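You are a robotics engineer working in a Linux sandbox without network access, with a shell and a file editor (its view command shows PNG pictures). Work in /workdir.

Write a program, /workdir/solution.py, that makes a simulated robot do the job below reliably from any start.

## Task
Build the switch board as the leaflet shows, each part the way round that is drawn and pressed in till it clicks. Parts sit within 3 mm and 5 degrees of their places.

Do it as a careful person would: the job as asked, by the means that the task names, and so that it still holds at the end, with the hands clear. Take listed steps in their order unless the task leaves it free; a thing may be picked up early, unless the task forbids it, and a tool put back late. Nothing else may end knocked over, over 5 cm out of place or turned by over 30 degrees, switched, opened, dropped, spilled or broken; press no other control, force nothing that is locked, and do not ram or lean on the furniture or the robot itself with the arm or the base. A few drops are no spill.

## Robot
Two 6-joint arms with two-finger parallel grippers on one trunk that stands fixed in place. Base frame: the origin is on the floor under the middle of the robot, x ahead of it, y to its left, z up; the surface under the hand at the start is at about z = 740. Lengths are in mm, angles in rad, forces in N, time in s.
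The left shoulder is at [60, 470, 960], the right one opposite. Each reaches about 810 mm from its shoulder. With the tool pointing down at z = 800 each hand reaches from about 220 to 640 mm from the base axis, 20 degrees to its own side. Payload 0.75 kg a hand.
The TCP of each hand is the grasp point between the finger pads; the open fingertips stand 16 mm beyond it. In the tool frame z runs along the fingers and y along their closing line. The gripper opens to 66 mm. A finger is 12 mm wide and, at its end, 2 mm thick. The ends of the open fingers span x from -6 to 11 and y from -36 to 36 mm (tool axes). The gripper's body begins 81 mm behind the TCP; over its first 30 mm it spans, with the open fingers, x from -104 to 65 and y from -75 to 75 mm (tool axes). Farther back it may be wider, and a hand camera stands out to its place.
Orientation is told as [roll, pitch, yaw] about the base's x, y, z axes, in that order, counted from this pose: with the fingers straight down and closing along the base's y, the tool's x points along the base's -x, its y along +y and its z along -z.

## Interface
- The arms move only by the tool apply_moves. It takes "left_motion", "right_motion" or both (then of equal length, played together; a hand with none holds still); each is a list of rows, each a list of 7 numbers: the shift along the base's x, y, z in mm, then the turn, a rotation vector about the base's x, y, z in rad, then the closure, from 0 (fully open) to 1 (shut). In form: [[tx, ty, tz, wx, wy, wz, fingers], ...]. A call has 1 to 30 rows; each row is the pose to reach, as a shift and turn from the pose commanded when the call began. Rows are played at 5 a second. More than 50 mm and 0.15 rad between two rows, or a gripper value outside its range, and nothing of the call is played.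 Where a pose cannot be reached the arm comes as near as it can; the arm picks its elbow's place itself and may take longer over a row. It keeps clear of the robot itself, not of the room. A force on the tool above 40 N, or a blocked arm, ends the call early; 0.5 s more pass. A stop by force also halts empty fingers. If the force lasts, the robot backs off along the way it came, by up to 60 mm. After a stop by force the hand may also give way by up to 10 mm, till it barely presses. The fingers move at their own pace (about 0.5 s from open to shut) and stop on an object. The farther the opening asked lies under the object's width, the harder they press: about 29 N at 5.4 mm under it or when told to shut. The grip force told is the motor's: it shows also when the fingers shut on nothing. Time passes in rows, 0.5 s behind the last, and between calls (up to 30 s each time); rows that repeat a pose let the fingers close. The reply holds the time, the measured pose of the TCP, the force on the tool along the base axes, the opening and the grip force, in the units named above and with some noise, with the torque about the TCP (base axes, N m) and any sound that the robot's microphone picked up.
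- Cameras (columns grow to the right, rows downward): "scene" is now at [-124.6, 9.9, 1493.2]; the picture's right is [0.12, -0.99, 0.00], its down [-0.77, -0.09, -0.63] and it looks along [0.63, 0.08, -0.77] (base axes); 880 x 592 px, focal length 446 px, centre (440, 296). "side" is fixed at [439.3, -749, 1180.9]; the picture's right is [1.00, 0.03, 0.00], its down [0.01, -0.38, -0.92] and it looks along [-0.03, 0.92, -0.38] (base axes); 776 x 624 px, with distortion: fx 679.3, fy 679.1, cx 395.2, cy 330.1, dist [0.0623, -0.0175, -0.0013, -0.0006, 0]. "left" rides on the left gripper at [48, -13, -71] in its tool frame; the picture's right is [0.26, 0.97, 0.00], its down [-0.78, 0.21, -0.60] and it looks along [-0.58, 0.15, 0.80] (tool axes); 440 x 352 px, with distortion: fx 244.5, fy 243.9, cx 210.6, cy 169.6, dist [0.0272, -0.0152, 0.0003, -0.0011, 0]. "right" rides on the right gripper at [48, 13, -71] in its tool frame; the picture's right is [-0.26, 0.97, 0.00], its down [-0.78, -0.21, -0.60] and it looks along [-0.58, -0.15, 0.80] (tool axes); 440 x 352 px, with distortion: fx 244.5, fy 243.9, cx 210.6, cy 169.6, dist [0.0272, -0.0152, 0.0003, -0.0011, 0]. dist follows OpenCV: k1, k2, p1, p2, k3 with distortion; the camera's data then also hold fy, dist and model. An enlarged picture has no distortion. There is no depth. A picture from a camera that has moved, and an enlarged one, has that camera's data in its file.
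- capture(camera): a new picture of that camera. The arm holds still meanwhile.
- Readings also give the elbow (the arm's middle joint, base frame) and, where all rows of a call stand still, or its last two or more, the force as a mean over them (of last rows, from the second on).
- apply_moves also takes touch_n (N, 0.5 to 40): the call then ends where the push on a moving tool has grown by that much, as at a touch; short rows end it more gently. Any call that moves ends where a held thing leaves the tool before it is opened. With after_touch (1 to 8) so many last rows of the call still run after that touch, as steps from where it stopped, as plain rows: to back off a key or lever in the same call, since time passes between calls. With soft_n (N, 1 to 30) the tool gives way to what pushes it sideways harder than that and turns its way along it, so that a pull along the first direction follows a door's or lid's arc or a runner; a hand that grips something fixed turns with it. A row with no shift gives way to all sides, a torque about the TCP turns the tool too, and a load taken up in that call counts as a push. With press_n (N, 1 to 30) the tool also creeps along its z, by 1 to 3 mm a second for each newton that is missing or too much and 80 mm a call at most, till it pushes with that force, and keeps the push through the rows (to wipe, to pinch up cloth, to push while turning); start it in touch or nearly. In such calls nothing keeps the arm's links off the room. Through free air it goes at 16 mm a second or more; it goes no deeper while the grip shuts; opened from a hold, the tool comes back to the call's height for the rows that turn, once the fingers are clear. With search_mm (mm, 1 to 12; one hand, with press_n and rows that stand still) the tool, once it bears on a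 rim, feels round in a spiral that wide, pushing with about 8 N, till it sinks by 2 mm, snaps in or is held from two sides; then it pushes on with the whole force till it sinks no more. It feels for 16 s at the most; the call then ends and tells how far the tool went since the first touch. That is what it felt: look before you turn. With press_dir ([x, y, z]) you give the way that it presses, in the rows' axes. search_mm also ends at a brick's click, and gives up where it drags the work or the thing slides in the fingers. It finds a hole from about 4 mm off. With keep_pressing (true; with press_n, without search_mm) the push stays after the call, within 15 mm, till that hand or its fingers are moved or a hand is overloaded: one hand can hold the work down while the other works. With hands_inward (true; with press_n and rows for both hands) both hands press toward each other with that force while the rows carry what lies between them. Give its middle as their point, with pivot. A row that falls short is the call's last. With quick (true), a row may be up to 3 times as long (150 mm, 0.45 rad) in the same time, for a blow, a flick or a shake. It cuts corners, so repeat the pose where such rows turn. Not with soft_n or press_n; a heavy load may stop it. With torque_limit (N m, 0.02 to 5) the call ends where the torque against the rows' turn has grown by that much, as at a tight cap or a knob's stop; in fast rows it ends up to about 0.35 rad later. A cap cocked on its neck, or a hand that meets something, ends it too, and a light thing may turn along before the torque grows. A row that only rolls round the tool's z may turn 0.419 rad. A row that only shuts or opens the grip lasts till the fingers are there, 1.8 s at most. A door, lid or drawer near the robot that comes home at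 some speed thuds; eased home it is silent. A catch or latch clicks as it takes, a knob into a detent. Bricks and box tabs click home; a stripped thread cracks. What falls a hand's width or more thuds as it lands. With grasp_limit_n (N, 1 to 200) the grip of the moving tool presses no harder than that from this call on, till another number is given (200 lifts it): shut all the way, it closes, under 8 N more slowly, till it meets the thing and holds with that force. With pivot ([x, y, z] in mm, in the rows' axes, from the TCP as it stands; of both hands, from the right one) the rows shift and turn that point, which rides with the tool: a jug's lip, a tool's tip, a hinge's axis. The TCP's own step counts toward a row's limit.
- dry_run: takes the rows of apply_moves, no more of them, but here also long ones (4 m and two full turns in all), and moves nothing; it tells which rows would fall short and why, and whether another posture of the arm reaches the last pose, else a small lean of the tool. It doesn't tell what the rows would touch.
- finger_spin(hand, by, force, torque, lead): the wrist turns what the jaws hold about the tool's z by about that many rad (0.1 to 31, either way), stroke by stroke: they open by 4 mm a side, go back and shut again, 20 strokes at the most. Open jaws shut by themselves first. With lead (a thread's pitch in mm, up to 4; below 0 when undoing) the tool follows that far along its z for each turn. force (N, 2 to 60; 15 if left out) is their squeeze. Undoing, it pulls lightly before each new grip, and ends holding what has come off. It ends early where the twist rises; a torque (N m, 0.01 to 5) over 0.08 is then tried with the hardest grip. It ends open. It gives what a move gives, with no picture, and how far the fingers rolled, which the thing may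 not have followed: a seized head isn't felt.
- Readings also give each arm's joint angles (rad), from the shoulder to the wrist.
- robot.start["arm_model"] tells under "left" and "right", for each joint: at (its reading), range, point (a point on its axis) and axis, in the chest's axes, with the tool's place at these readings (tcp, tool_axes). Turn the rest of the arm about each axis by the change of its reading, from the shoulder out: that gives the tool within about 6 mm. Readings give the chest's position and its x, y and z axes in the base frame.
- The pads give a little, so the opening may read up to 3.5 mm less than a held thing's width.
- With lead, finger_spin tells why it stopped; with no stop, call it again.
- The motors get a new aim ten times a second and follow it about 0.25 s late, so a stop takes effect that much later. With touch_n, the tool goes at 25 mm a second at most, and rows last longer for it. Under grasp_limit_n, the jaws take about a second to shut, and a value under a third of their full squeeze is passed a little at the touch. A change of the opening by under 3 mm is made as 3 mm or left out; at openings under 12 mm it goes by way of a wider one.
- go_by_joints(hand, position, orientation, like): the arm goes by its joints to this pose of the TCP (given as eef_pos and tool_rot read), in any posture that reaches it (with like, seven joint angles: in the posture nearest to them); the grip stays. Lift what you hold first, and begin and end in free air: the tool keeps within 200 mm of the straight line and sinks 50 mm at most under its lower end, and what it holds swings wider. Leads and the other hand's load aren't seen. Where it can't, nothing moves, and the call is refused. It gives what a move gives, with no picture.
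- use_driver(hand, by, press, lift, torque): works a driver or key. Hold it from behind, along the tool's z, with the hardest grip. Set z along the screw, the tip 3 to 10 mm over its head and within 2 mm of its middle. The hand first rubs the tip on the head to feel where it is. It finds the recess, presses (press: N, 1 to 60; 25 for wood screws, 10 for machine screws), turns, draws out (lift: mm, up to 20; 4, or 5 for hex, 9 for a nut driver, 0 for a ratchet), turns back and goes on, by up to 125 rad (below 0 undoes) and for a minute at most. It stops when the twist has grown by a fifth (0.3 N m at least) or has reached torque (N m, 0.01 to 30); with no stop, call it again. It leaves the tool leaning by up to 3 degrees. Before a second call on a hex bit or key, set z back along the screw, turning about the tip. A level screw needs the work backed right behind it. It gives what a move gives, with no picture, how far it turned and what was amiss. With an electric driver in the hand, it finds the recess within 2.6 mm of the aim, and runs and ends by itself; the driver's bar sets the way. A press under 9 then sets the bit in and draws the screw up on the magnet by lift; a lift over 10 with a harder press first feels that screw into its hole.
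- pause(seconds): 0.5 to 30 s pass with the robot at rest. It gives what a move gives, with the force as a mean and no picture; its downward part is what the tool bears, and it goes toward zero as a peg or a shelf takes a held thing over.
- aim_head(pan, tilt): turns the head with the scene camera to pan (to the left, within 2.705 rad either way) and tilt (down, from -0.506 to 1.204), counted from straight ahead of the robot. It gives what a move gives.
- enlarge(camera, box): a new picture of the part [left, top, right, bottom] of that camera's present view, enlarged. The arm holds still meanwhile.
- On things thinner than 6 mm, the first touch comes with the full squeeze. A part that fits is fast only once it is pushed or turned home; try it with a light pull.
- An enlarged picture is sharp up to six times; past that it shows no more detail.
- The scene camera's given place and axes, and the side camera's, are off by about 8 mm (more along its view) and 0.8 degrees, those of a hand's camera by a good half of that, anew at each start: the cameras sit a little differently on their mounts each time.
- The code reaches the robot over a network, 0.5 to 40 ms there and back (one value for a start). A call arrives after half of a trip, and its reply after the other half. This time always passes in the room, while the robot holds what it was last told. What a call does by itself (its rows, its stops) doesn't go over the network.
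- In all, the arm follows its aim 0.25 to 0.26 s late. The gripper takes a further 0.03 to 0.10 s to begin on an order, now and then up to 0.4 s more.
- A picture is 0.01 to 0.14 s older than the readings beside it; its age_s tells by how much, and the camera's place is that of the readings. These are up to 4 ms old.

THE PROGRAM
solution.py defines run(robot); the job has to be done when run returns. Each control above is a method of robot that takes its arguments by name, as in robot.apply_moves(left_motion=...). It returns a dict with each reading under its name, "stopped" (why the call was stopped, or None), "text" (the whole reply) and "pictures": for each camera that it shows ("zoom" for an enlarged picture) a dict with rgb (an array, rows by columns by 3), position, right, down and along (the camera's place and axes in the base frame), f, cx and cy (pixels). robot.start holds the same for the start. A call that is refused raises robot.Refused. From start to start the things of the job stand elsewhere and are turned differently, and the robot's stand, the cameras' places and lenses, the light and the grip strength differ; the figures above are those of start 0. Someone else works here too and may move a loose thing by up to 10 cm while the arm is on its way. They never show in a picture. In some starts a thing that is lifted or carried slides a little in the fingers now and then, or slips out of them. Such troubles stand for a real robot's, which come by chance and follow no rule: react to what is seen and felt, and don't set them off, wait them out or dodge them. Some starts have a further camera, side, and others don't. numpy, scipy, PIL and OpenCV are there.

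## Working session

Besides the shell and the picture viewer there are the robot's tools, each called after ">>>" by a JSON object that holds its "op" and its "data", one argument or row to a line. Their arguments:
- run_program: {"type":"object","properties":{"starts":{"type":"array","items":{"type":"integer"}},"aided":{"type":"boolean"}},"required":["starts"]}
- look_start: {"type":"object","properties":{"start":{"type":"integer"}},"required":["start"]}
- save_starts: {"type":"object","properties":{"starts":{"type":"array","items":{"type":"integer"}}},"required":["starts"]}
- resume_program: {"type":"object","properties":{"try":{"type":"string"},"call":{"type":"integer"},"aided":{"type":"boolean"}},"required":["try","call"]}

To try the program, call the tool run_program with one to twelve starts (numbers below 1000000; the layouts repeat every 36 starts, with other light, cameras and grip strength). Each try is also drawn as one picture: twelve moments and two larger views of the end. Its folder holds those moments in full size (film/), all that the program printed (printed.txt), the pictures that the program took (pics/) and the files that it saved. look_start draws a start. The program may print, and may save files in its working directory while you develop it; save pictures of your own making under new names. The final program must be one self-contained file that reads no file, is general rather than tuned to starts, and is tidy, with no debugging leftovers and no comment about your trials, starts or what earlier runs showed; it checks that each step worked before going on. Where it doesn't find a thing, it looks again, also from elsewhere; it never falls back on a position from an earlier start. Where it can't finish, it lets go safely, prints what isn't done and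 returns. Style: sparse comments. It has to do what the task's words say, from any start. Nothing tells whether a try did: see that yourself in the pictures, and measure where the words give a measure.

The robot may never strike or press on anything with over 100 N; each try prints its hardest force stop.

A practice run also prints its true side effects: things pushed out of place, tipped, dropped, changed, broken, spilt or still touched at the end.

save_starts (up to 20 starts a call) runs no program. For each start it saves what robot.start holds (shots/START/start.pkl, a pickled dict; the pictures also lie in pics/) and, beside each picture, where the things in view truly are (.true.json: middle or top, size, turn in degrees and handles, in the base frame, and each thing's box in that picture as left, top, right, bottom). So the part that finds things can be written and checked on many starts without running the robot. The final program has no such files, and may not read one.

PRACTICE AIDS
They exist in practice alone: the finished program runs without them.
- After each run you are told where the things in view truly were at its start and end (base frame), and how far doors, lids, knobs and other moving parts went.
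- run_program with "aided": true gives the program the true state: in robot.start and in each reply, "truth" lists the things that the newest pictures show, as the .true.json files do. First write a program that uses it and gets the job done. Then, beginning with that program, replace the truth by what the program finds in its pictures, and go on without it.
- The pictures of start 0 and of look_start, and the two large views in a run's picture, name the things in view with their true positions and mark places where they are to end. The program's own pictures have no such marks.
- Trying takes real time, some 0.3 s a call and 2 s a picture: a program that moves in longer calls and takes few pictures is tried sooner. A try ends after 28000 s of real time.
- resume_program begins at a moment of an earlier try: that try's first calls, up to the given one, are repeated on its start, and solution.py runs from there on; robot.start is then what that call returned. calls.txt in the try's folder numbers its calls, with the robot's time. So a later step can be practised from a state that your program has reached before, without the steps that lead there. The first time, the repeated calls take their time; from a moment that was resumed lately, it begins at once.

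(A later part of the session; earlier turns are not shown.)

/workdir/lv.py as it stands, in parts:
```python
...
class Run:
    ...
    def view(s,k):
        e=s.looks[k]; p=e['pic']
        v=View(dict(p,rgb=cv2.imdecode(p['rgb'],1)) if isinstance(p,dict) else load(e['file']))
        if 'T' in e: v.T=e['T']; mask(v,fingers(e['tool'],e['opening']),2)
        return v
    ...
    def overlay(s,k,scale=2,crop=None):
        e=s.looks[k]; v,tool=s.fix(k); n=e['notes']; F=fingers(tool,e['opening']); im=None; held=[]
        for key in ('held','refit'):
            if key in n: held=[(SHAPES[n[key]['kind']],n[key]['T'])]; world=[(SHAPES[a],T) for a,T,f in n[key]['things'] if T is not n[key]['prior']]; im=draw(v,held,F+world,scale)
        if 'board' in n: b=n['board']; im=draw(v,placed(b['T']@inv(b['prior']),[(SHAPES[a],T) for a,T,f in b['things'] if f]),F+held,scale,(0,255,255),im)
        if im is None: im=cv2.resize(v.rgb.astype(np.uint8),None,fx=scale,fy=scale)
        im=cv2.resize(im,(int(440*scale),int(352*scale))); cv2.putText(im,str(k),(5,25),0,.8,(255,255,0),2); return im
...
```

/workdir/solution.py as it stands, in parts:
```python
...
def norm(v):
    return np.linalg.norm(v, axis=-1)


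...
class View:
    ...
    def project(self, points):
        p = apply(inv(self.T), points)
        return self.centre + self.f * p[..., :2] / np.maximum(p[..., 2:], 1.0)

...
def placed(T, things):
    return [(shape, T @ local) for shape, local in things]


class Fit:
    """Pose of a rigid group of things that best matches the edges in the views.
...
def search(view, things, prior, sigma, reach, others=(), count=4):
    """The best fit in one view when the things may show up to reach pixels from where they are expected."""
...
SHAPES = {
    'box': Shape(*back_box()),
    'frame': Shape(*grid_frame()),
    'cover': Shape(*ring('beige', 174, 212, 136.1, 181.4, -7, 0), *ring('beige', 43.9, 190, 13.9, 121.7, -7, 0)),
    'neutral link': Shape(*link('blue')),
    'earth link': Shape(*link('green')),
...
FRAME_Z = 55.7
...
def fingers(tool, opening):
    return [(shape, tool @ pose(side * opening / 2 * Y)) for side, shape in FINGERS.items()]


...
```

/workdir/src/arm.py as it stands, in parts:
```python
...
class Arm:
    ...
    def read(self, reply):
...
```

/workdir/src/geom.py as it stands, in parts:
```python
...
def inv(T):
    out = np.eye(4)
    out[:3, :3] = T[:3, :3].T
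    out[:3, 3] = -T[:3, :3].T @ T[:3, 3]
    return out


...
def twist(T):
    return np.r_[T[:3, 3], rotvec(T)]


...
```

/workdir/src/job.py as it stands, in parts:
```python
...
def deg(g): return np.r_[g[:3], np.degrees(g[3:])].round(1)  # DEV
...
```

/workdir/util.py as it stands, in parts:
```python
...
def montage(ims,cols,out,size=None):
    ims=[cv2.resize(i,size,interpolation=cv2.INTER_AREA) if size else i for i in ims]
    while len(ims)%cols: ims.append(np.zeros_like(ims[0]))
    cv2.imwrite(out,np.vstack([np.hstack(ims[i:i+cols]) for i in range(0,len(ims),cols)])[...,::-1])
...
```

```bash
cd /workdir && export OMP_NUM_THREADS=1 OPENBLAS_NUM_THREADS=1 && cat > an28.py <<'E'
from lv import *
import sys
np.set_printoptions(precision=1,suppress=True,linewidth=220)
for name in ('014_start0','014_start1','014_start3','014_start7'):
    R=Run(name); cur=None; out=[]
    for e in R.looks:
        n=e['notes']
        if e['tag']=='pick': cur=None
        if 'held' in n and e['tag']=='insert':
            if cur is None: cur=dict(kind=n['held']['kind'],first=e,rest=[]); out.append(cur)
            elif 'board' in n: cur['rest'].append(e)
    for c in out:
        if not any(a in c['kind'] for a in sys.argv[1:]) or len(c['rest'])<2: continue
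        e1=c['rest'][0]; h1=inv(e1['tool'])@e1['notes']['held']['prior']; f=c['first']['notes']['held']; held=h1@inv(f['T'])@f['prior']
        print(name[4:],c['kind'],[e['k'] for e in c['rest'][1::2]])
        for e in c['rest'][1::2][-3:]:
            b=e['notes']['board']; print('    prior',deg(twist(inv(b['T'])@e['tool']@held)),'old',deg(twist(inv(b['T'])@e['notes']['held']['T'])),'board',round(b['score'],2))
E
python3 an28.py link
```

```text
start0 neutral link [20, 22, 24, 26, 28, 30, 32, 34]
    prior [ 4.6 -0.2  6.1 -0.6 -9.8  0.2] old [ 2.7  0.4  5.   1.3 -4.3  0.4] board 0.44
    prior [ 0.2 -0.9  4.7 -1.5 -7.   0.2] old [-1.8 -0.8  4.7 -0.6 -1.   0.4] board 0.46
    prior [ 4.7 -2.2 10.7 -2.9 -9.8 -0.3] old [ 2.8 -2.4 10.7 -2.2 -4.  -0.4] board 0.44
start0 neutral link [47, 49, 51, 53, 55]
    prior [ 0.1 -1.2  6.   1.4  6.  -1. ] old [ 2.  -0.9  6.1  0.4  0.2 -0.6] board 0.38
    prior [-4.   0.4  8.7  1.5  9.4 -0.2] old [-2.1  0.2  7.9 -0.9  3.8  0.1] board 0.38
    prior [-0.5  0.4  0.5  3.8  5.4  0.4] old [ 1.5  0.6  0.7  2.3 -0.6  0.4] board 0.41
start0 earth link [61, 63, 65, 67, 69, 71, 73, 75]
    prior [ 0.7 -2.5  3.4 -2.3  0.9  0.4] old [ 1.1 -3.   4.7 -1.   0.3  0.3] board 0.21
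    prior [-0.9  4.3  9.5 -0.5  0.3  0.5] old [-0.4  2.4 11.2 -0.1 -0.   0.6] board 0.26
    prior [0.2 2.3 6.4 0.3 0.5 0.6] old [0.6 1.8 8.7 6.4 0.2 0.5] board 0.23
start0 earth link [88]
    prior [ 0.2  0.6  3.6  0.8 -3.2  0.6] old [-1.8  1.2  4.3  1.2  2.   0.5] board 0.27
start1 neutral link [32, 34]
    prior [-1.2  3.3  8.4 -0.5  1.9 -0.3] old [-1.  -1.2  8.8  0.9  1.4  0.2] board 0.38
    prior [-0.7 -0.4  2.3 -1.2  0.5  0.6] old [-0.6  1.5  4.1 10.8 -0.9  1.9] board 0.31
start1 neutral link [39, 41, 43]
    prior [ 3.2 -2.5  9.4 -2.  -3.1  0. ] old [ 1.7 -1.2  7.2 -0.1  0.8 -0. ] board 0.49
    prior [ 5.2 -2.5 11.6 -3.6 -6.9 -0.4] old [ 3.7 -1.2  9.5 -0.8 -2.3  0.1] board 0.46
    prior [-0.3 -1.2  6.  -3.7 -2.9 -0.2] old [-1.7  0.3  3.9 -0.1  1.3  0.1] board 0.47
start1 earth link [49, 51, 53]
    prior [ 4.5 -2.5  6.3  0.9 -3.   0.3] old [ 3.8 -3.   7.5 -1.8 -0.7  0.2] board 0.49
    prior [ 1.9 -0.9  6.1  0.9 -3.7  0.7] old [ 0.5 -1.1  6.9 -0.8  0.1  0.5] board 0.49
    prior [ 0.1 -0.6  1.4  0.4 -2.6  0.3] old [-0.9 -0.7  2.2 -0.9  0.1  0.2] board 0.44
start3 neutral link [22]
    prior [ 0.7 -0.7  3.5 -1.3 -1.6 -0.9] old [ 0.2  0.3  2.6  0.9 -0.8 -0.6] board 0.53
start3 earth link [31, 33, 35, 37, 39, 41]
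    prior [-0.1 -3.1  4.8  4.1  0.9 -0.2] old [ 1.2 -6.2  5.5 -8.2 -2.5 -1. ] board 0.35
    prior [-1.6 -1.1  8.  12.5  3.8  0.4] old [-0.1 -4.5  8.8 -1.7 -0.1 -0.3] board 0.34
    prior [ 0.7  1.6  2.2 14.9  1.2  0.8] old [ 1.4 -2.1  2.8 -0.1 -0.2 -0.2] board 0.46
start7 neutral link [19, 21, 23, 25, 27, 29, 31, 33]
    prior [-0.4 -1.6  9.2  0.7  5.3  0.7] old [ 1.8  0.1  7.8  0.2 -0.5  0.3] board 0.41
    prior [-4.8 -2.   9.3 -0.2  6.1  0. ] old [-2.8  0.1  7.4  0.7  1.1 -0.6] board 0.39
    prior [-4.9 -6.1 10.8 -1.6  5.9  0.3] old [-2.9 -4.6  9.5 -2.2  0.6 -0.3] board 0.39
start7 neutral link [46, 48, 50, 52, 54, 56, 58]
    prior [-4.5 -1.2 10.4 -2.1  5.5  0.4] old [-2.6 -0.   8.4 -0.3  0.4 -0.3] board 0.39
    prior [-1.1 -1.6  9.4 -2.1  5.2  0.5] old [ 0.9 -0.5  7.6 -0.3 -0.3 -0.3] board 0.41
    prior [ 0.2 -0.6  4.9 -2.   5.2  0.7] old [ 2.   0.6  3.5  0.6  0.  -0.1] board 0.41
start7 earth link [64]
    prior [-1.2 -0.8  3.8  1.1  3.   0.2] old [-0.1 -0.6  3.4 -0.4 -0.7  0.1] board 0.44
```

```bash
cd /workdir && export OMP_NUM_THREADS=1 OPENBLAS_NUM_THREADS=1 && python3 - <<'E'
from lv import *
ims=[Run(n).overlay(k,1.6) for n,k in (('014_start0',19),('014_start0',60),('014_start1',48),('014_start3',30))]
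montage(ims,2,'tmp/m.png')
E
```

```text
(no output)
```

View /workdir/tmp/m.png

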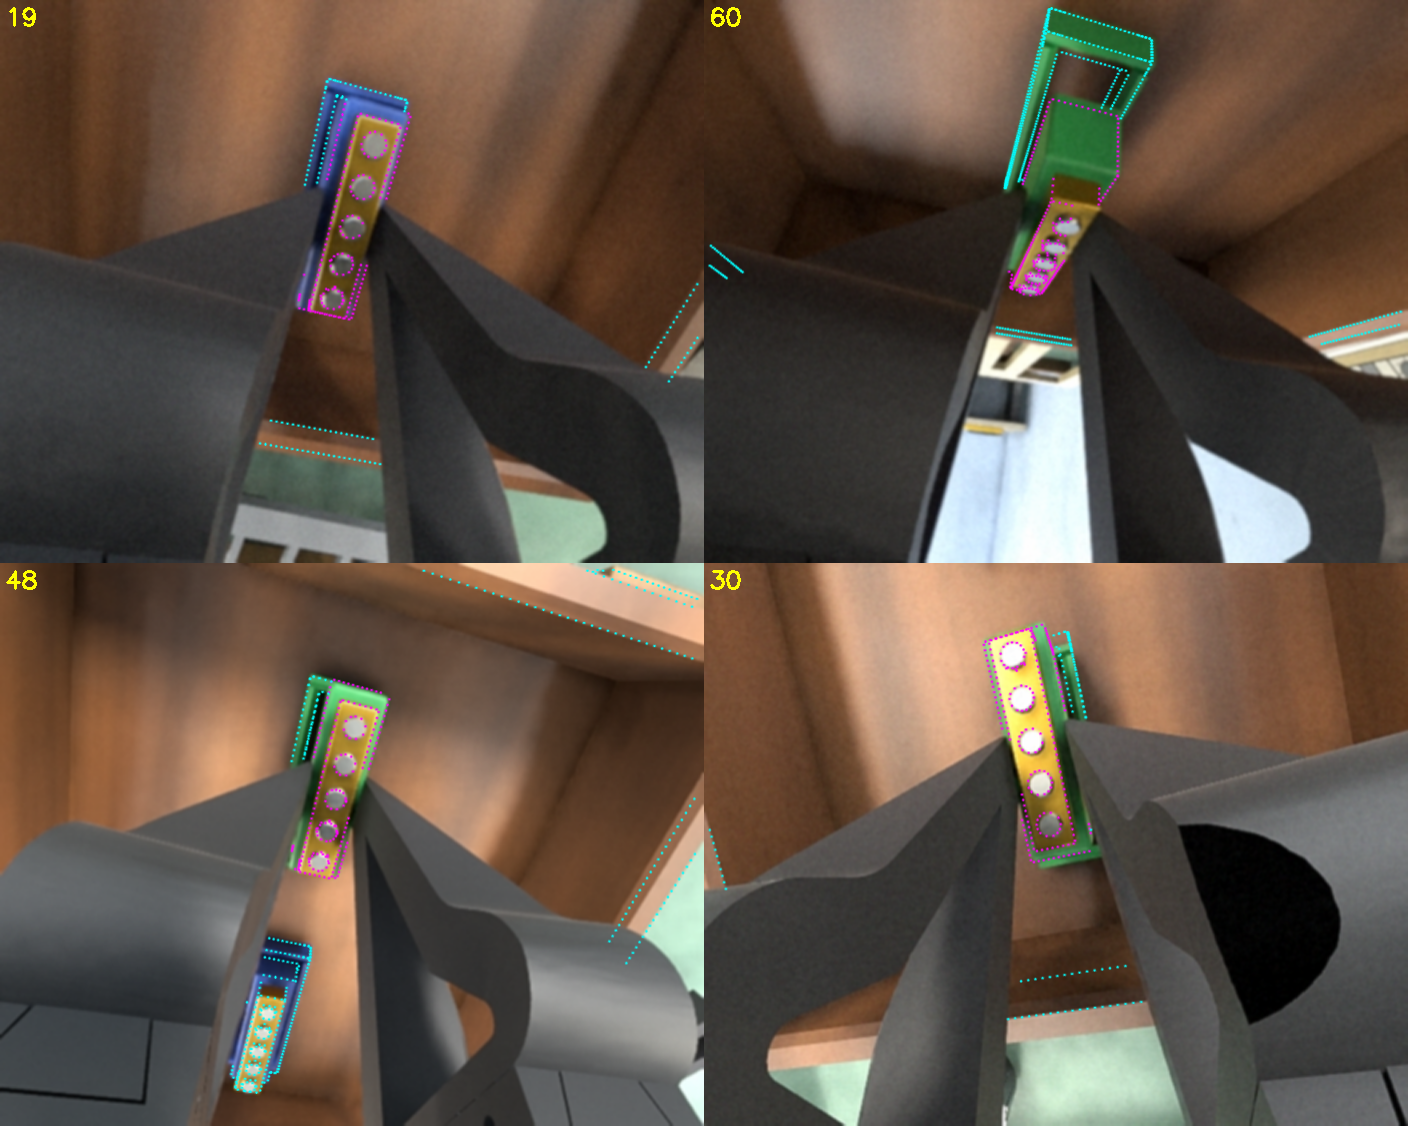

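```bash
cd /workdir && python3 - <<'E'
import re,glob
for d in sorted(glob.glob('runs/014_*')):
    for blk in open(d+'/printed.txt').read().split('STEP ')[1:]:
        h=blk.split('\n')[0]
        for p in blk.split(' press ')[1:]:
            P=re.findall(r'push (\d+) \[(.*?)\] \[(.*?)\]',p); f=lambda s:' '.join(s.split()[:3])
            if P: print(d[-1],h[:9].ljust(9),p.split('\n')[0].ljust(24),'first',f(P[0][1]).ljust(15),'last',P[-1][0].rjust(2),f(P[-1][1]).ljust(15),'F',f(P[-1][2]).ljust(17),'*' if 'snap' in p.split('CARRY')[0] else 'NO')
E
```

```text
0 neutral l left tilt 15 spare 59    first 0.2 0.5 -2.8    last 18 0.2 0.7 -4.     F -11.3 5.2 18.6    *
0 earth lin left tilt 30 spare 67    first -0.8 0.6 -1.4   last 15 -1.2 1.7 -2.1   F 8.7 -8.2 16.4     *
0 frame [0. left tilt 15 spare 48    first -0. 0.7 0.4     last 24 -1.1 1.7 -0.    F 11.9 -7.6 21.1    NO
0 frame [0. left tilt 15 spare 51    first 0.6 0.6 0.4     last 22 0.2 1.2 -0.8    F 14.9 -9. 21.3     *
0 outlet [4 left tilt 30 spare 53    first -0.8 0.2 -0.5   last 18 -1.4 0.9 -1.4   F 15.5 -12.1 19.6   *
0 outlet [4 left tilt 30 spare 92    first -0.5 -0.2 -0.1  last 15 -1.4 0.9 -1.4   F 5.3 -3.3 15.7     *
0 regulator left tilt 15 spare 84    first 0.7 0.3 -0.4    last 15 0.2 0.9 -1.7    F 1.7 1.2 14.5      *
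0 switch [4 left tilt 30 spare 72    first -0.5 -0.1 0.9   last 15 -1.1 0.2 -0.8   F -7.1 3.4 14.4     *
0 switch [  left tilt 40 spare 67    first -0.3 0.2 1.3    last 15 -0.8 0.7 0.3    F 6.5 -6.3 14.9     *
0 switch [- left tilt 0 spare 75     first 1.6 1.3 -0.5    last 12 1.8 1.6 -1.1    F -4. 4.7 13.7      *
0 switch [- left tilt 0 spare 77     first 1.1 1.2 0.1     last  8 0.6 1.5 -0.6    F 10.1 -4.7 13.2    *
0 switch [- left tilt 15 spare 55    first 0.9 0.6 0.4     last 12 0.5 1. -0.6     F -5.6 7.2 12.7     *
0 switch [- left tilt 30 spare 68    first -0.4 0. 0.8     last 12 -0.5 0.8 -0.1   F -0.8 1.1 14.4     *
0 fuse base left tilt 40 spare 61    first -0.4 1.4 -1.3   last 24 -1.9 2.4 -2.    F 17.4 -9.2 20.1    NO
0 fuse base left tilt 40 spare 64    first -0.6 1.4 -1.4   last 24 -1.3 2.1 -1.8   F 10.7 -6.4 20.9    NO
0 fuse base left tilt 40 spare 39    first -0.5 -0.6 -1.9  last 12 -0.5 0.6 -3.3   F 17.5 -16. 15.7    *
0 neon [ 45 left tilt 40 spare 50    first -1. 0.6 -0.3    last 15 -1.8 1. -1.3    F 3.5 -3.6 13.7     *
0 aerial ou left tilt 15 spare 60    first 0.2 0.6 -1.6    last  8 0.3 0.8 -3.     F 12.2 -7.7 11.3    *
0 bell push left tilt 15 spare 83    first -1.1 -0.4 -2.7  last 12 -0.5 -0.5 -3.8  F 5.2 -3.5 17.1     *
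0 knob [-45 left tilt 15 spare 77    first 0.2 0.5 -1.7    last 15 0.2 0.5 -3.9    F 3.4 -0.7 18.8     *
0 cover [0. left tilt 15 spare 46    first -1.4 -0.3 -1.3  last 22 -1. 0.1 -3.5    F 13.9 -8.9 20.5    *
1 neutral l left tilt 0 spare 83     first 0.2 0.2 -2.6    last 18 0.4 0. -4.1     F 4.7 -2.8 20.7     *
1 earth lin left tilt 15 spare 77    first -2.1 -0.5 -1.6  last 18 -2.7 0.5 -3.4   F 9.1 -9.2 17.5     *
1 frame [0. left tilt 0 spare 57     first -1. 1.4 -0.3    last 24 -1.3 1.9 -0.9   F 2.5 -1.2 22.7     NO
1 frame [0. left tilt 0 spare 55     first -0.1 -0.3 -0.4  last 18 -0. 0.2 -1.5    F 8.4 -3.6 21.      *
1 outlet [4 left tilt 15 spare 62    first -0.4 1.4 -0.8   last 18 -1.1 1.8 -2.9   F -1.3 2.5 17.8     *
1 outlet [4 left tilt 0 spare 57     first 0.3 -0. -1.1    last 18 0.5 0. -2.5     F -2.5 -0.1 20.7    *
1 regulator left tilt 0 spare 91     first -1.3 1.1 0.4    last 18 -1.3 0.9 -2.7   F 1.8 -1.4 20.2     *
1 switch [4 left tilt 15 spare 85    first 0.1 1.1 -1.4    last 12 0.5 1.1 -3.     F -1.4 1. 13.4      *
1 switch [  left tilt 15 spare 72    first 0.4 -0.9 4.3    last 24 -6.6 2.3 -0.3   F 0.1 -2.5 26.2     NO
1 switch [  left tilt 15 spare 59    first -2.1 0.1 2.5    last 24 -5.1 1.3 0.2    F -2. 0.1 23.9      NO
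1 switch [  left tilt 15 spare 79    first -0.1 0.1 3.5    last 24 -5.5 2.2 -0.    F 2. -3.2 24.       NO
1 switch [  left tilt 15 spare 69    first 0.1 -0.1 3.9    last 24 -3. 1.3 1.5     F 7.7 -10.5 29.7    NO
1 switch [- left tilt 0 spare 125    first -0.7 -0.2 -0.7  last 12 -0.3 -0.1 -1.8  F -1.2 2.1 15.1     *
1 switch [- left tilt 0 spare 144    first 0.7 -0.2 0.1    last  8 0.5 -0.1 -0.6   F 3.5 -1.7 12.5     *
1 switch [- left tilt 15 spare 99    first 1. -0.7 0.4     last 20 -1.2 0.8 -1.8   F 14.8 -10.6 22.9   *
1 fuse base left tilt 30 spare 76    first 0.5 -0.6 0.4    last 24 -1.7 3.7 -1.3   F -2.8 4.7 24.4     NO
1 fuse base left tilt 30 spare 63    first -0.1 0.5 0.2    last 22 -1.1 0.4 -1.7   F 19.4 -10.8 21.6   *
1 neon [ 45 left tilt 30 spare 65    first -1.1 -0.1 -1.2  last 12 -1.4 0.4 -2.9   F -0.4 -0.1 12.9    *
1 bell push left tilt 0 spare 110    first -0. 0.4 -2.2    last 12 0. 0.4 -3.5     F -8.5 4. 14.1      *
1 fuse carr left tilt 30 spare 78    first -1.3 1. -3.7    last 22 -2.5 2. -4.6    F 22.4 -20.8 22.6   NO
1 fuse carr left tilt 15 spare 42    first -2.1 1.5 -3.3   last 22 -2.3 1.8 -4.1   F -4.8 4.9 17.4     NO
1 knob [-45 left tilt 0 spare 86     first -1. 0. -3.3     last 12 -0.6 0.2 -4.7   F -1.1 -0.9 14.1    *
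1 cover [0. left tilt 15 spare 73    first 0.1 -1.6 -1.5   last 20 -1.3 -0.5 -4.2  F 10.2 -10.7 23.8   *
3 neutral l left tilt 30 spare 58    first 0.3 0. -0.8     last 18 -0.1 0.9 -2.    F 9.6 -5.9 17.4     *
3 earth lin right tilt 30 spare 77   first -0.3 0.3 -0.6   last 15 -0.8 -0.1 -1.9  F 9.2 7. 17.1       *
3 frame [0. left tilt 30 spare 45    first 0.2 0.4 0.4     last 24 -1.8 4.3 -1.1   F 5.7 -6.1 21.1     *
3 outlet [4 right tilt 40 spare 55   first 0.6 -0.9 0.7    last 15 -0.9 -1.7 -0.6  F 20.4 14.7 16.4    *
3 outlet [4 left tilt 30 spare 60    first 0.9 -0.4 -0.2   last 15 -1.4 1.3 -1.3   F 21.1 -13.2 17.    *
3 regulator left tilt 30 spare 69    first -0.8 -0.5 -0.1  last 15 -1.7 1.6 -1.5   F 3.7 -3.8 15.      *
3 switch [4 left tilt 40 spare 51    first -0.7 0.6 -0.3   last 15 -0.7 1.9 -1.5   F 9.6 -10.5 14.5    *
3 switch [  right tilt 30 spare 47   first -0.2 0.7 2.     last 12 -0.5 -0.3 1.    F 18.4 19.3 15.9    *
3 switch [- left tilt 15 spare 64    first 0.1 0.3 -0.7    last  8 -0. 0.9 -1.9    F 7.6 -9.7 14.6     *
3 switch [- right tilt 40 spare 49   first 0.7 -0.9 2.3    last 12 0.4 -1.7 0.8    F 4.3 3. 15.3       *
3 switch [- right tilt 15 spare 64   first 0.3 0.8 0.7     last  8 -0.7 0. -0.6    F -6.1 -4.6 9.3     *
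3 fuse base right tilt 30 spare 43   first -0.3 1. 0.5     last 15 -1.2 -0.8 -0.8  F 0.6 2.3 16.       *
3 neon [ 45 right tilt 30 spare 72   first -0. -0.3 -0.9   last 15 -0.1 -0.9 -1.9  F -5.3 -3.1 15.1    *
3 aerial ou right tilt 15 spare 72   first 0.2 -0.1 0.5    last 12 -0.3 -0.5 -0.8  F 3.9 3. 16.9       *
3 bell push right tilt 30 spare 53   first 0.2 0.2 -1.2    last 12 -0.3 -0.6 -2.4  F -6.9 -5.1 13.     *
3 fuse carr right tilt 30 spare 62   first -0.7 -0. -3.    last 15 -1.2 -0.7 -3.6  F 6.7 8.5 17.2      *
3 knob [-45 right tilt 30 spare 79   first 0.1 0.9 -0.3    last 18 -0.9 0.2 -1.6   F -3. -1.3 17.7     *
3 cover [0. right tilt 30 spare 49   first 0.6 0.3 0.2     last 20 -0.6 -0.6 -1.   F 13.2 11.2 21.1    *
7 neutral l right tilt 0 spare 85    first -0.6 0.1 -0.6   last  8 -0.7 0.3 -1.9   F -5.5 -3.4 10.6    *
7 earth lin right tilt 0 spare 121   first -0.3 -1.5 -2.8  last 15 0.2 -1.4 -4.4   F -0.4 -2. 22.6     *
7 frame [0. right tilt 0 spare 108   first 0.4 0. 0.6      last 24 -0.1 -0.4 0.5   F 2.3 -0.1 23.5     NO
7 frame [0. right tilt 0 spare 107   first 0.5 0.1 0.5     last 22 0.9 0.2 -0.4    F 5.9 1.8 22.2      *
7 outlet [4 right tilt 0 spare 62    first 0.8 0.1 -0.8    last 15 1.1 0.2 -2.2    F 7.7 3. 19.6       *
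7 outlet [4 right tilt 15 spare 73   first -0.4 0.1 -0.8   last 20 -0.6 0.2 -2.1   F 4.8 1.6 20.3      *
7 regulator right tilt 0 spare 144   first -0.8 -0.8 -0.9  last  8 -0.5 -1. -2.    F 2.8 2.2 15.2      *
7 switch [4 right tilt 15 spare 99   first -1.1 -0.6 -1.1  last 15 -0.6 -1. -2.5   F 8. 3. 18.7        *
7 switch [  right tilt 0 spare 70    first 0.5 0. 1.1      last 12 0.8 -0.2 0.     F 3.8 0.5 20.       *
7 switch [- right tilt 0 spare 115   first -0.6 0.1 0.1    last 12 -0.1 -0.1 -1.3  F 11.4 6.8 19.4     *
7 switch [- right tilt 0 spare 106   first -0.6 -0.9 -0.1  last 18 -0.1 -0.8 -1.4  F -2.6 -2.3 17.6    *
7 switch [- right tilt 0 spare 159   first 0.1 0.7 0.3     last 15 0.6 0.7 -0.9    F 1.6 -1.4 17.5     *
7 switch [- right tilt 0 spare 174   first 0.2 -0.8 0.7    last 12 0.1 -1. -0.5    F 1.9 0.1 16.8      *
7 fuse base right tilt 0 spare 79    first 0.2 -0. -0.8    last  8 0.4 -0.2 -1.7   F 0.8 -0.1 15.2     *
7 neon [ 45 right tilt 0 spare 86    first 0.8 -0.5 -1.5   last  8 0.3 -1. -2.5    F 4.2 1.6 14.5      *
7 aerial ou right tilt 0 spare 171   first -0.3 0.5 -0.7   last 12 -0.2 0.1 -2.1   F -2.2 -0.7 18.     *
7 fuse carr right tilt 0 spare 76    first -1. 0.7 -2.5    last 12 -0.7 0.4 -3.9   F 3.3 2.3 18.       *
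7 knob [-45 right tilt 0 spare 144   first -0.3 -0.7 -1.7  last 12 -0.2 -0.6 -3.4  F -1.4 -1.7 15.8    *
7 cover [0. right tilt 0 spare 103   first -0.1 -0.7 -0.7  last 15 0. -1.5 -1.5    F 9.9 2.7 21.4      *
```

```bash
cd /workdir && export OMP_NUM_THREADS=1 OPENBLAS_NUM_THREADS=1 && python3 - <<'E'
from lv import *
ims=[]
for n in ('014_start3','016_start18','014_start1'):
    R=Run(n); ks=[e['k'] for e in R.looks if 'refit' in e['notes'] and e['notes']['refit']['score']<.3]
    print(n,[(k,R.looks[k]['notes']['refit']['kind'],R.looks[k]['notes']['refit']['prior'][:3,3].round().tolist(),round(R.looks[k]['notes']['refit']['score'],2)) for k in ks])
    ims+=[R.overlay(k,1.1) for k in ks[:2]]
montage(ims,3,'tmp/m.png')
E
```

```text
014_start3 [(151, 'switch', [659.0, -272.0, 741.0], np.float64(0.25)), (160, 'switch', [661.0, -272.0, 741.0], np.float64(0.15)), (169, 'switch', [664.0, -271.0, 741.0], np.float64(0.16)), (178, 'switch', [665.0, -271.0, 741.0], np.float64(0.2)), (187, 'switch', [667.0, -271.0, 741.0], np.float64(0.2)), (196, 'switch', [669.0, -271.0, 742.0], np.float64(0.19))]
016_start18 [(129, 'earth link', [659.0, 312.0, 740.0], np.float64(0.3))]
014_start1 [(193, 'switch', [660.0, 270.0, 741.0], np.float64(0.16)), (222, 'switch', [335.0, -258.0, 739.0], np.float64(0.02))]
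```

View /workdir/tmp/m.png

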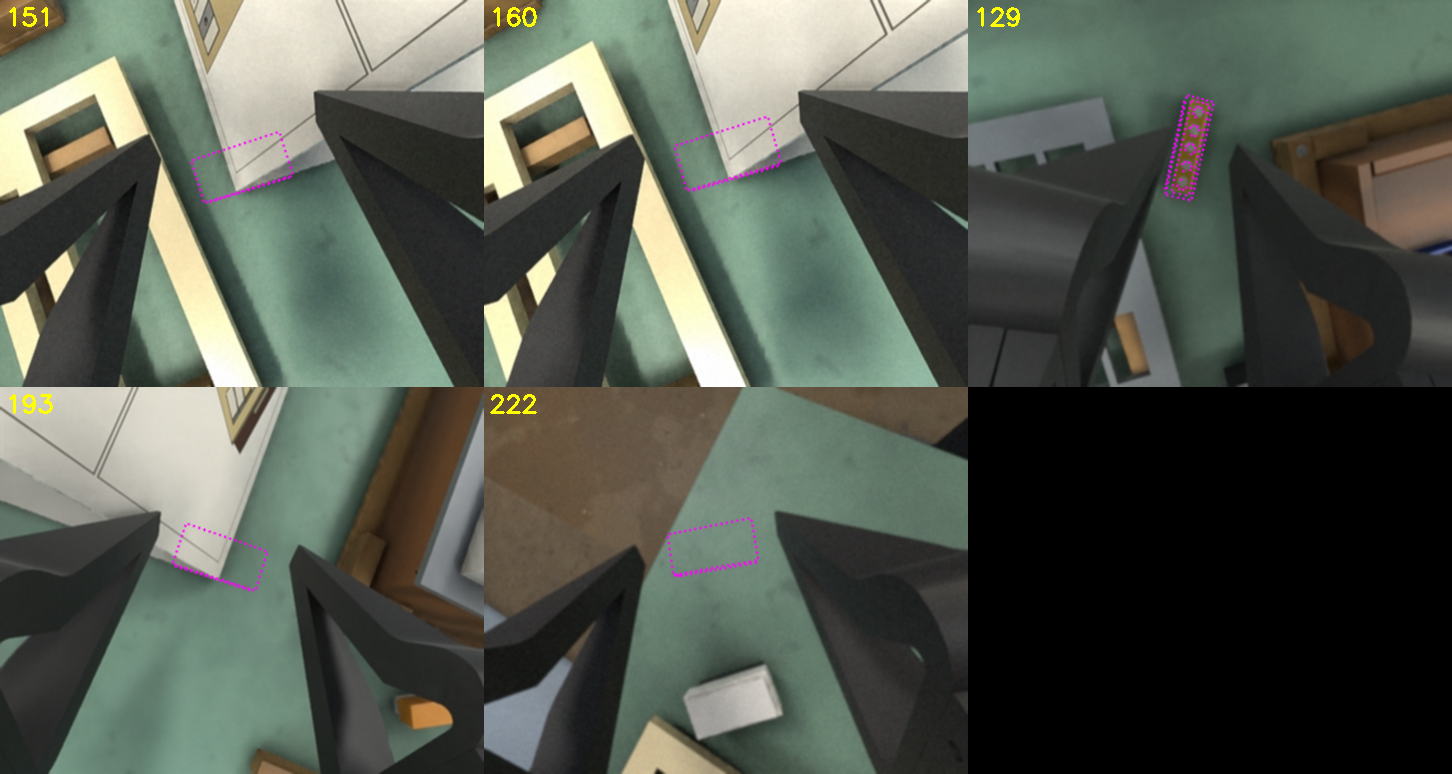

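```bash
cd /workdir && export OMP_NUM_THREADS=1 OPENBLAS_NUM_THREADS=1 && ls runs/014_start1 && grep -n "'fuse carrier': Shape\|'knob': Shape" runs/014_start1/*.py; python3 - <<'E'
from lv import *
ims=[]
for n in ('014_start0','014_start1','014_start3'):
    R=Run(n); box=None
    for a,e in zip(R.looks,R.looks[1:]):
        r=e['notes'].get('refit')
        if r and e['tag']=='insert':
            d=deg(twist(inv(r['prior'])@r['T']))
            if np.abs(d).max()>4:
                print(n,e['k'],r['kind'],round(r['score'],2),d)
                for k in (e['k'],e['k']+1):
                    im=R.overlay(k,2); ims.append(im[20:400,220:660].copy()); cv2.putText(ims[-1],f'{n[-1]} {k}',(5,25),0,.8,(255,255,0),2)
montage(ims[:16],4,'tmp/m.png',(385,332))
E
```

```text
calls.txt
film
film.png
log.pkl
pics
printed.txt
solution.py
386:    'fuse carrier': Shape(block('orange', 31, 13.5, 8, 18.7), block('grey', 26, 9.5, 0.6, 8)),
387:    'knob': Shape(disc('knob', 29.1, 0, 13.5, sides=24), disc('mark', 7, -0.1, 1)),
014_start0 185 fuse base 0.41 [ 2.1  2.2  2.1  5.3 -3.7 -0.9]
014_start0 207 bell push 0.7 [-0.9  3.5  1.6  6.4  0.3 -0.4]
014_start0 212 bell push 0.66 [ 1.1  2.6 -0.1  4.6 -2.2  0.4]
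014_start1 35 neutral link 0.54 [-0.2  4.2 -1.2  1.4 -0.6  1. ]
014_start1 127 switch 0.79 [ 0.   0.5  5.7  0.9  9.6 -1.8]
014_start1 237 switch 0.49 [-0.   9.3  9.  -5.   0.9 -0.3]
014_start1 260 fuse base 0.58 [ 1.1  2.6 -0.5  4.6 -3.  -0.4]
014_start1 273 aerial outlet 0.77 [ 0.4  3.5  0.4  5.8 -0.4 -0.2]
014_start1 444 fuse carrier 0.83 [-0.5 -0.6  7.   1.6  1.6 -1.4]
014_start3 83 switch 0.76 [ 6.  -0.   0.5  0.5 -2.1 -0.2]
```

View /workdir/tmp/m.png

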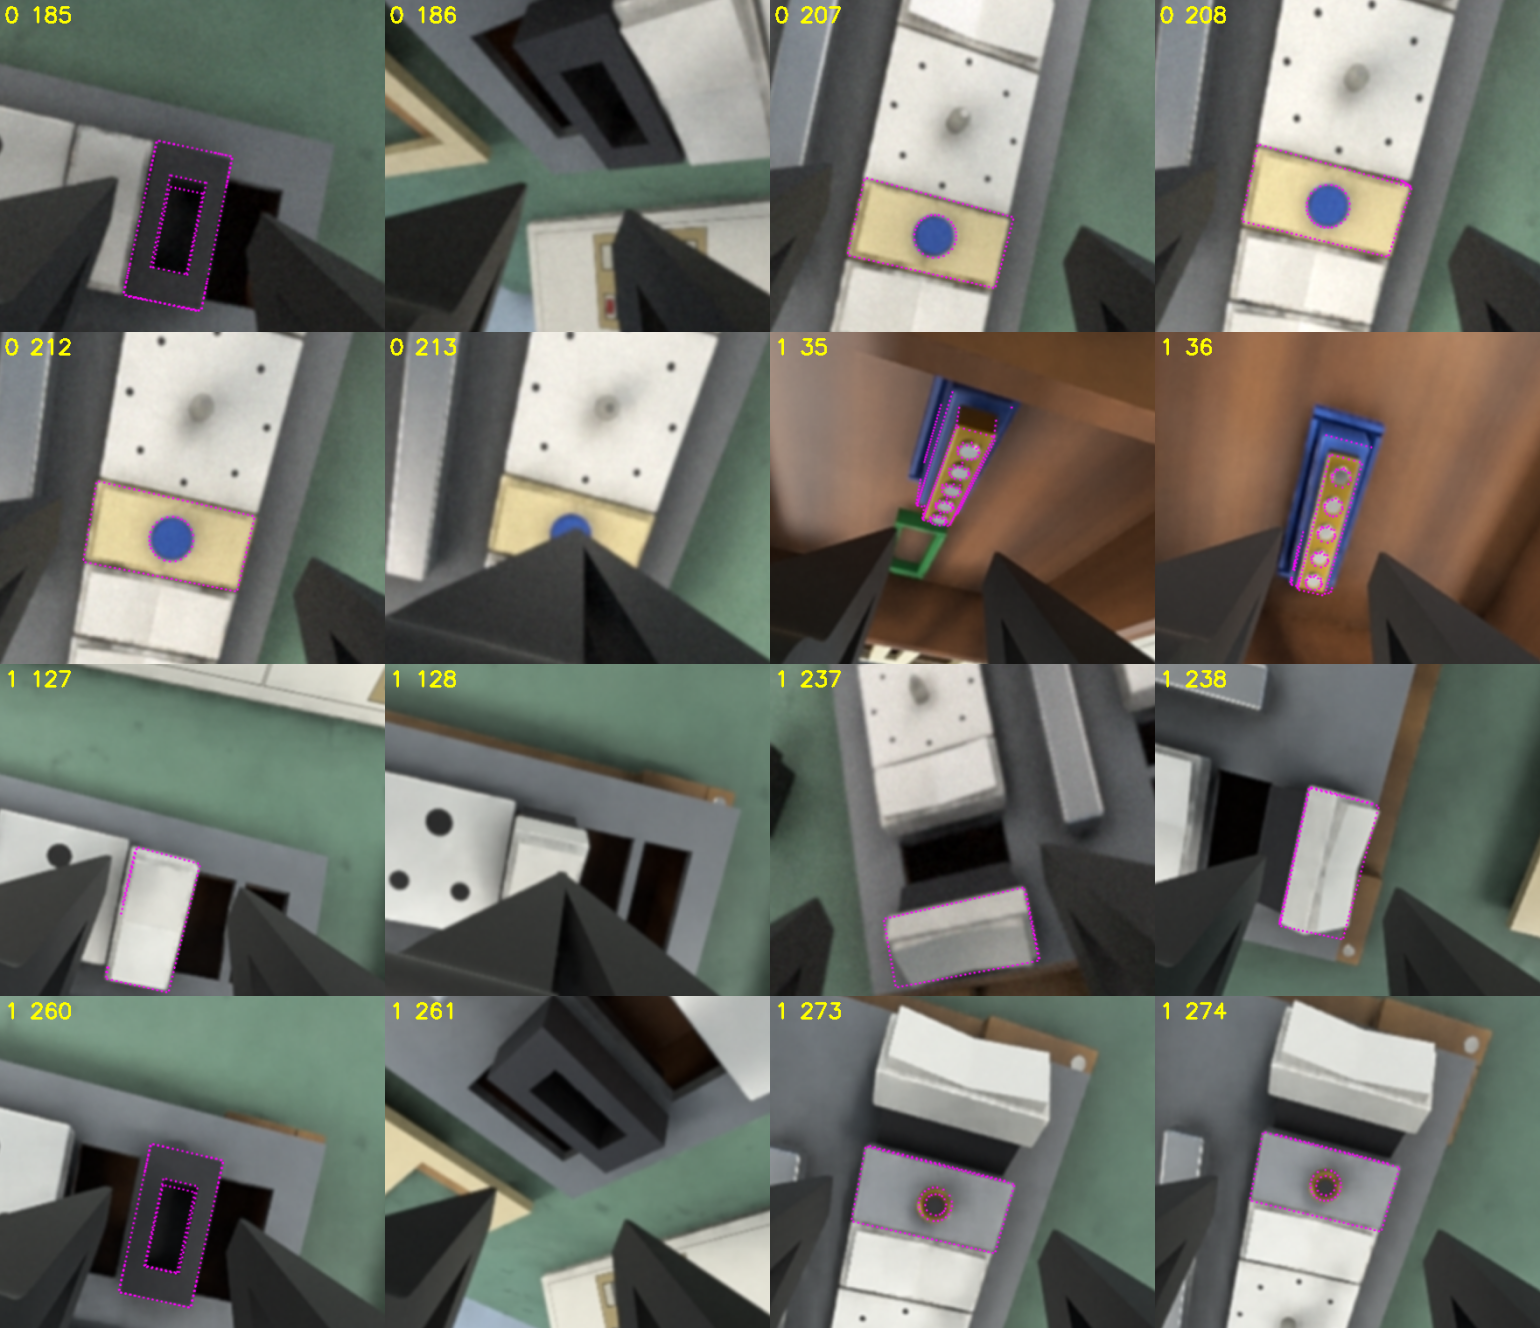

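```bash
cd /workdir && export OMP_NUM_THREADS=1 OPENBLAS_NUM_THREADS=1 && grep -n "Step(7\|top = \|'fuse base': Shape\|'neon': Shape" runs/014_start1/solution.py; cat > an29.py <<'E'
from lv import *
np.set_printoptions(precision=1,suppress=True,linewidth=220)
res=collections.defaultdict(list); ims=[]
for n in ('014_start3','014_start7','014_start0'):
    R=Run(n); th=[e for e in R.L if 'note' in e][-1]['things']; box=th[0][1]
    for e in R.looks[-60:]:
        if 'tool' not in e: continue
        prev=[x for x in R.L[:next(i for i,x in enumerate(R.L) if x is e)] if 'note' in x][-1]['things']
        fitted=[(a,T) for a,T,f in prev if f]; v=R.view(e['k']); F=fingers(e['tool'],e['opening'])
        if 'held' in e['notes']: continue
        if norm(v.T[:2,3]-box[:2,3])>260: continue
        base=[(SHAPES[a],T) for a,T in fitted if a in('frame',)]; rest=[(SHAPES[a],T) for a,T in fitted if a not in('frame',)]
        fit=search(v,placed(inv(box),base),box,np.repeat([2,.01],3),8,rest,2)
        if fit.count<150 or fit.score<.4: continue
        v.T=box@inv(fit.T)@v.T
        for a,T in fitted:
            if a in('box','frame') or 'link' in a: continue
            f=Fit([v],[(SHAPES[a],np.eye(4))],T,(.15,.15,4,.002,.002,.002),[(SHAPES[b],U) for b,U in fitted if U is not T],reaches=(8,5,3,2))
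            if f.count>60 and f.score>.5 and f.cov[2,2]<.08**2: res[a].append((inv(T)@f.T)[2,3]+T[2,3]-box[2,3]-FRAME_Z)
            if a=='fuse carrier' and f.count>60 and f.cov[2,2]<.1**2: c=v.project(T[:3,3]+15*Z); ims.append(cv2.resize(cv2.getRectSubPix(v.rgb.astype(np.uint8),(110,110),tuple(map(float,c))),(330,330)))
for a,z in res.items(): print(a,len(z),np.percentile(z,[25,50,75]))
montage(ims[:8],4,'tmp/m.png')
E
python3 an29.py
```

```text
383:    'neon': Shape(*module('white'), block('red', 27.8, 13.8, 28, 29.6)),
385:    'fuse base': Shape(*ring('slate', 44.3, 21.9, 26.5, 10.4, 17.8, 28.5), body(18)),
460:    Step(7, 'fuse carrier', ROW, -2.5 * PITCH, FRAME_Z + 2.7, 8, 3), Step(7, 'knob', -ROW, 0, FRAME_Z + 10.5, 10, 3),
1260:    top = {'frame': 11.7, 'cover': 0, 'regulator': 28.3, 'switch': 28.9, 'bell push': 31.5}.get(kind, SHAPES[kind].high[2])Traceback (most recent call last):
  File "/workdir/an29.py", line 22, in <module>
    montage(ims[:8],4,'tmp/m.png')
    ~~~~~~~^^^^^^^^^^^^^^^^^^^^^^^
  File "/workdir/util.py", line 23, in montage
    cv2.imwrite(out,np.vstack([np.hstack(ims[i:i+cols]) for i in range(0,len(ims),cols)])[...,::-1])
                    ~~~~~~~~~^^^^^^^^^^^^^^^^^^^^^^^^^^^^^^^^^^^^^^^^^^^^^^^^^^^^^^^^^^^^
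    return _nx.concatenate(arrs, 0, dtype=dtype, casting=casting)
           ~~~~~~~~~~~~~~~^^^^^^^^^^^^^^^^^^^^^^^^^^^^^^^^^^^^^^^
ValueError: need at least one array to concatenate
```

View /workdir/tmp/m.png

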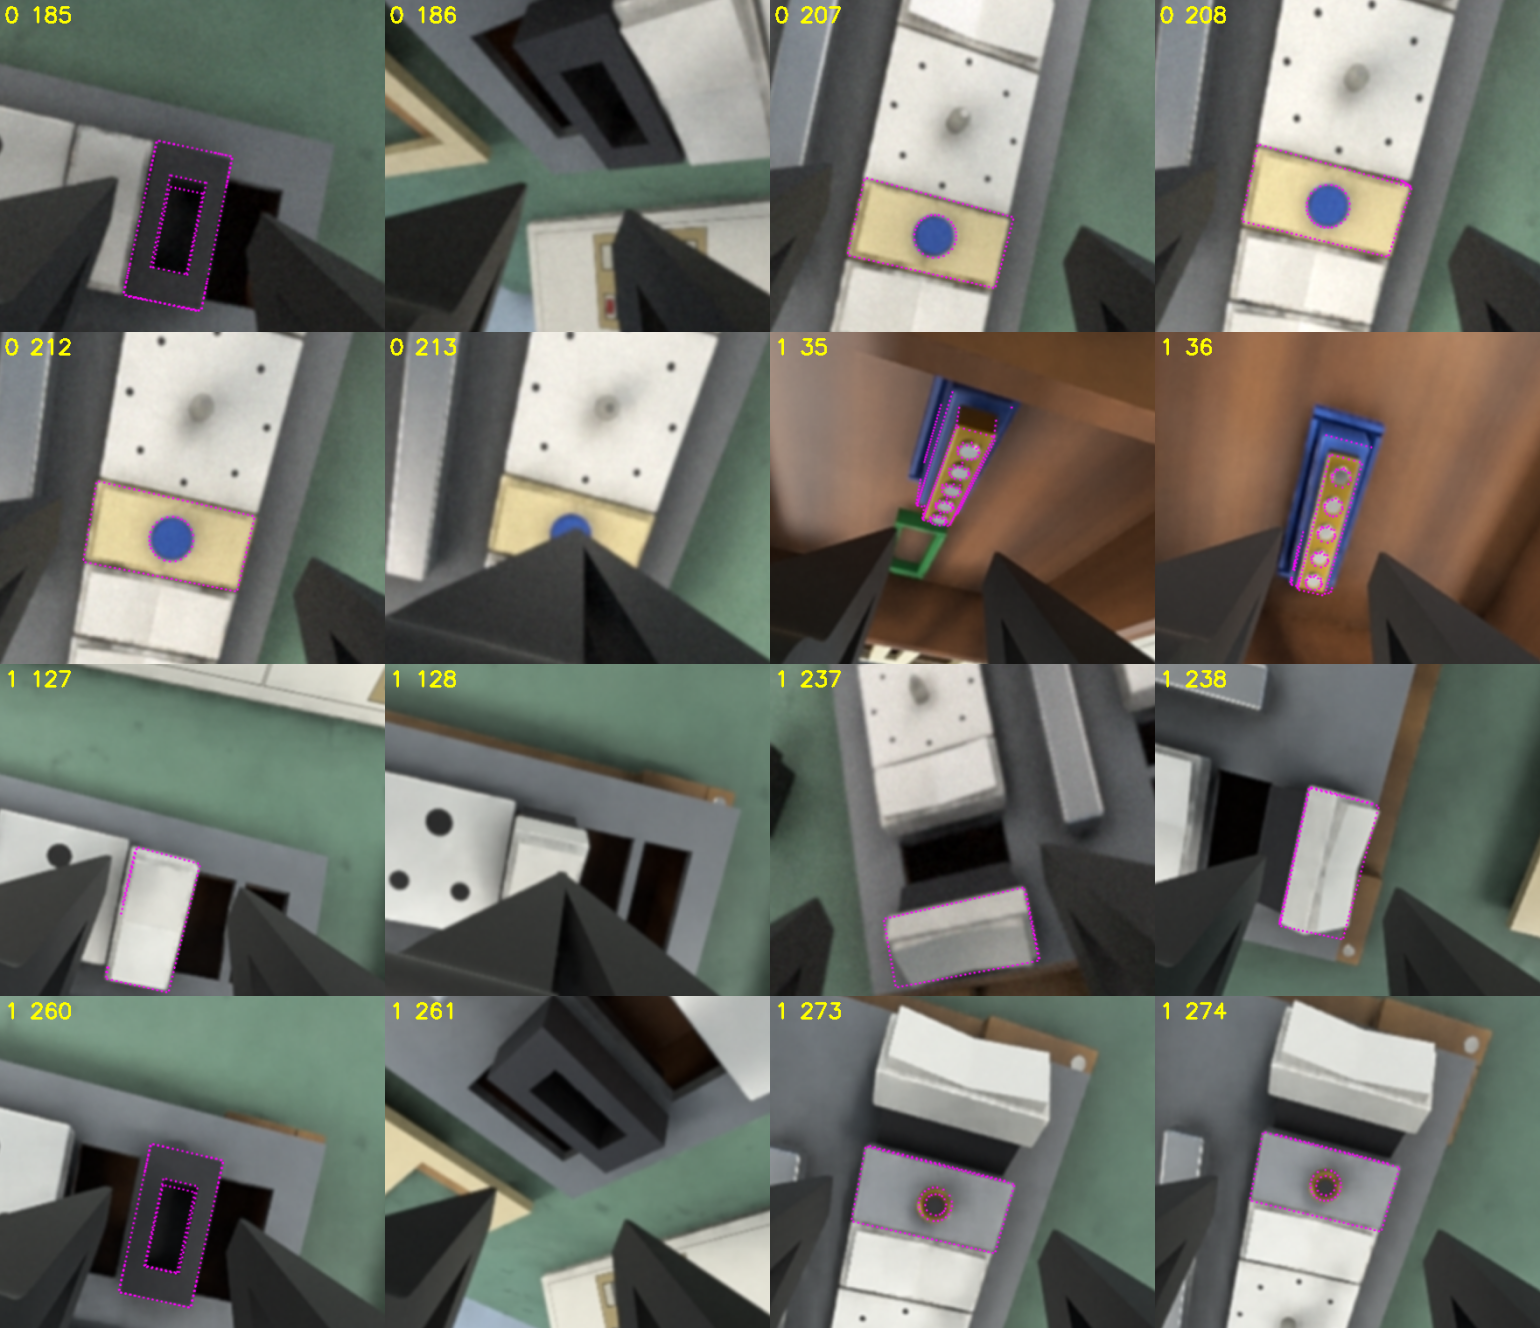

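```bash
cd /workdir && export OMP_NUM_THREADS=1 OPENBLAS_NUM_THREADS=1 && sed -i 's/f.cov\[2,2\]<.08\*\*2/f.cov[2,2]<.25**2/; s/f.cov\[2,2\]<.1\*\*2/f.cov[2,2]<.3**2/' an29.py && python3 an29.py
```

```text
regulator 5 [-17.6 -17.4 -17.4]
outlet 4 [-17.4 -17.2 -17. ]
switch 7 [-17.4 -17.2 -17.2]
aerial outlet 2 [-17.5 -17.4 -17.4]
bell push 1 [-17.3 -17.3 -17.3]
knob 1 [12.2 12.2 12.2]Traceback (most recent call last):
  File "/workdir/an29.py", line 22, in <module>
    montage(ims[:8],4,'tmp/m.png')
    ~~~~~~~^^^^^^^^^^^^^^^^^^^^^^^
  File "/workdir/util.py", line 23, in montage
    cv2.imwrite(out,np.vstack([np.hstack(ims[i:i+cols]) for i in range(0,len(ims),cols)])[...,::-1])
                    ~~~~~~~~~^^^^^^^^^^^^^^^^^^^^^^^^^^^^^^^^^^^^^^^^^^^^^^^^^^^^^^^^^^^^
    return _nx.concatenate(arrs, 0, dtype=dtype, casting=casting)
           ~~~~~~~~~~~~~~~^^^^^^^^^^^^^^^^^^^^^^^^^^^^^^^^^^^^^^^
ValueError: need at least one array to concatenate
```

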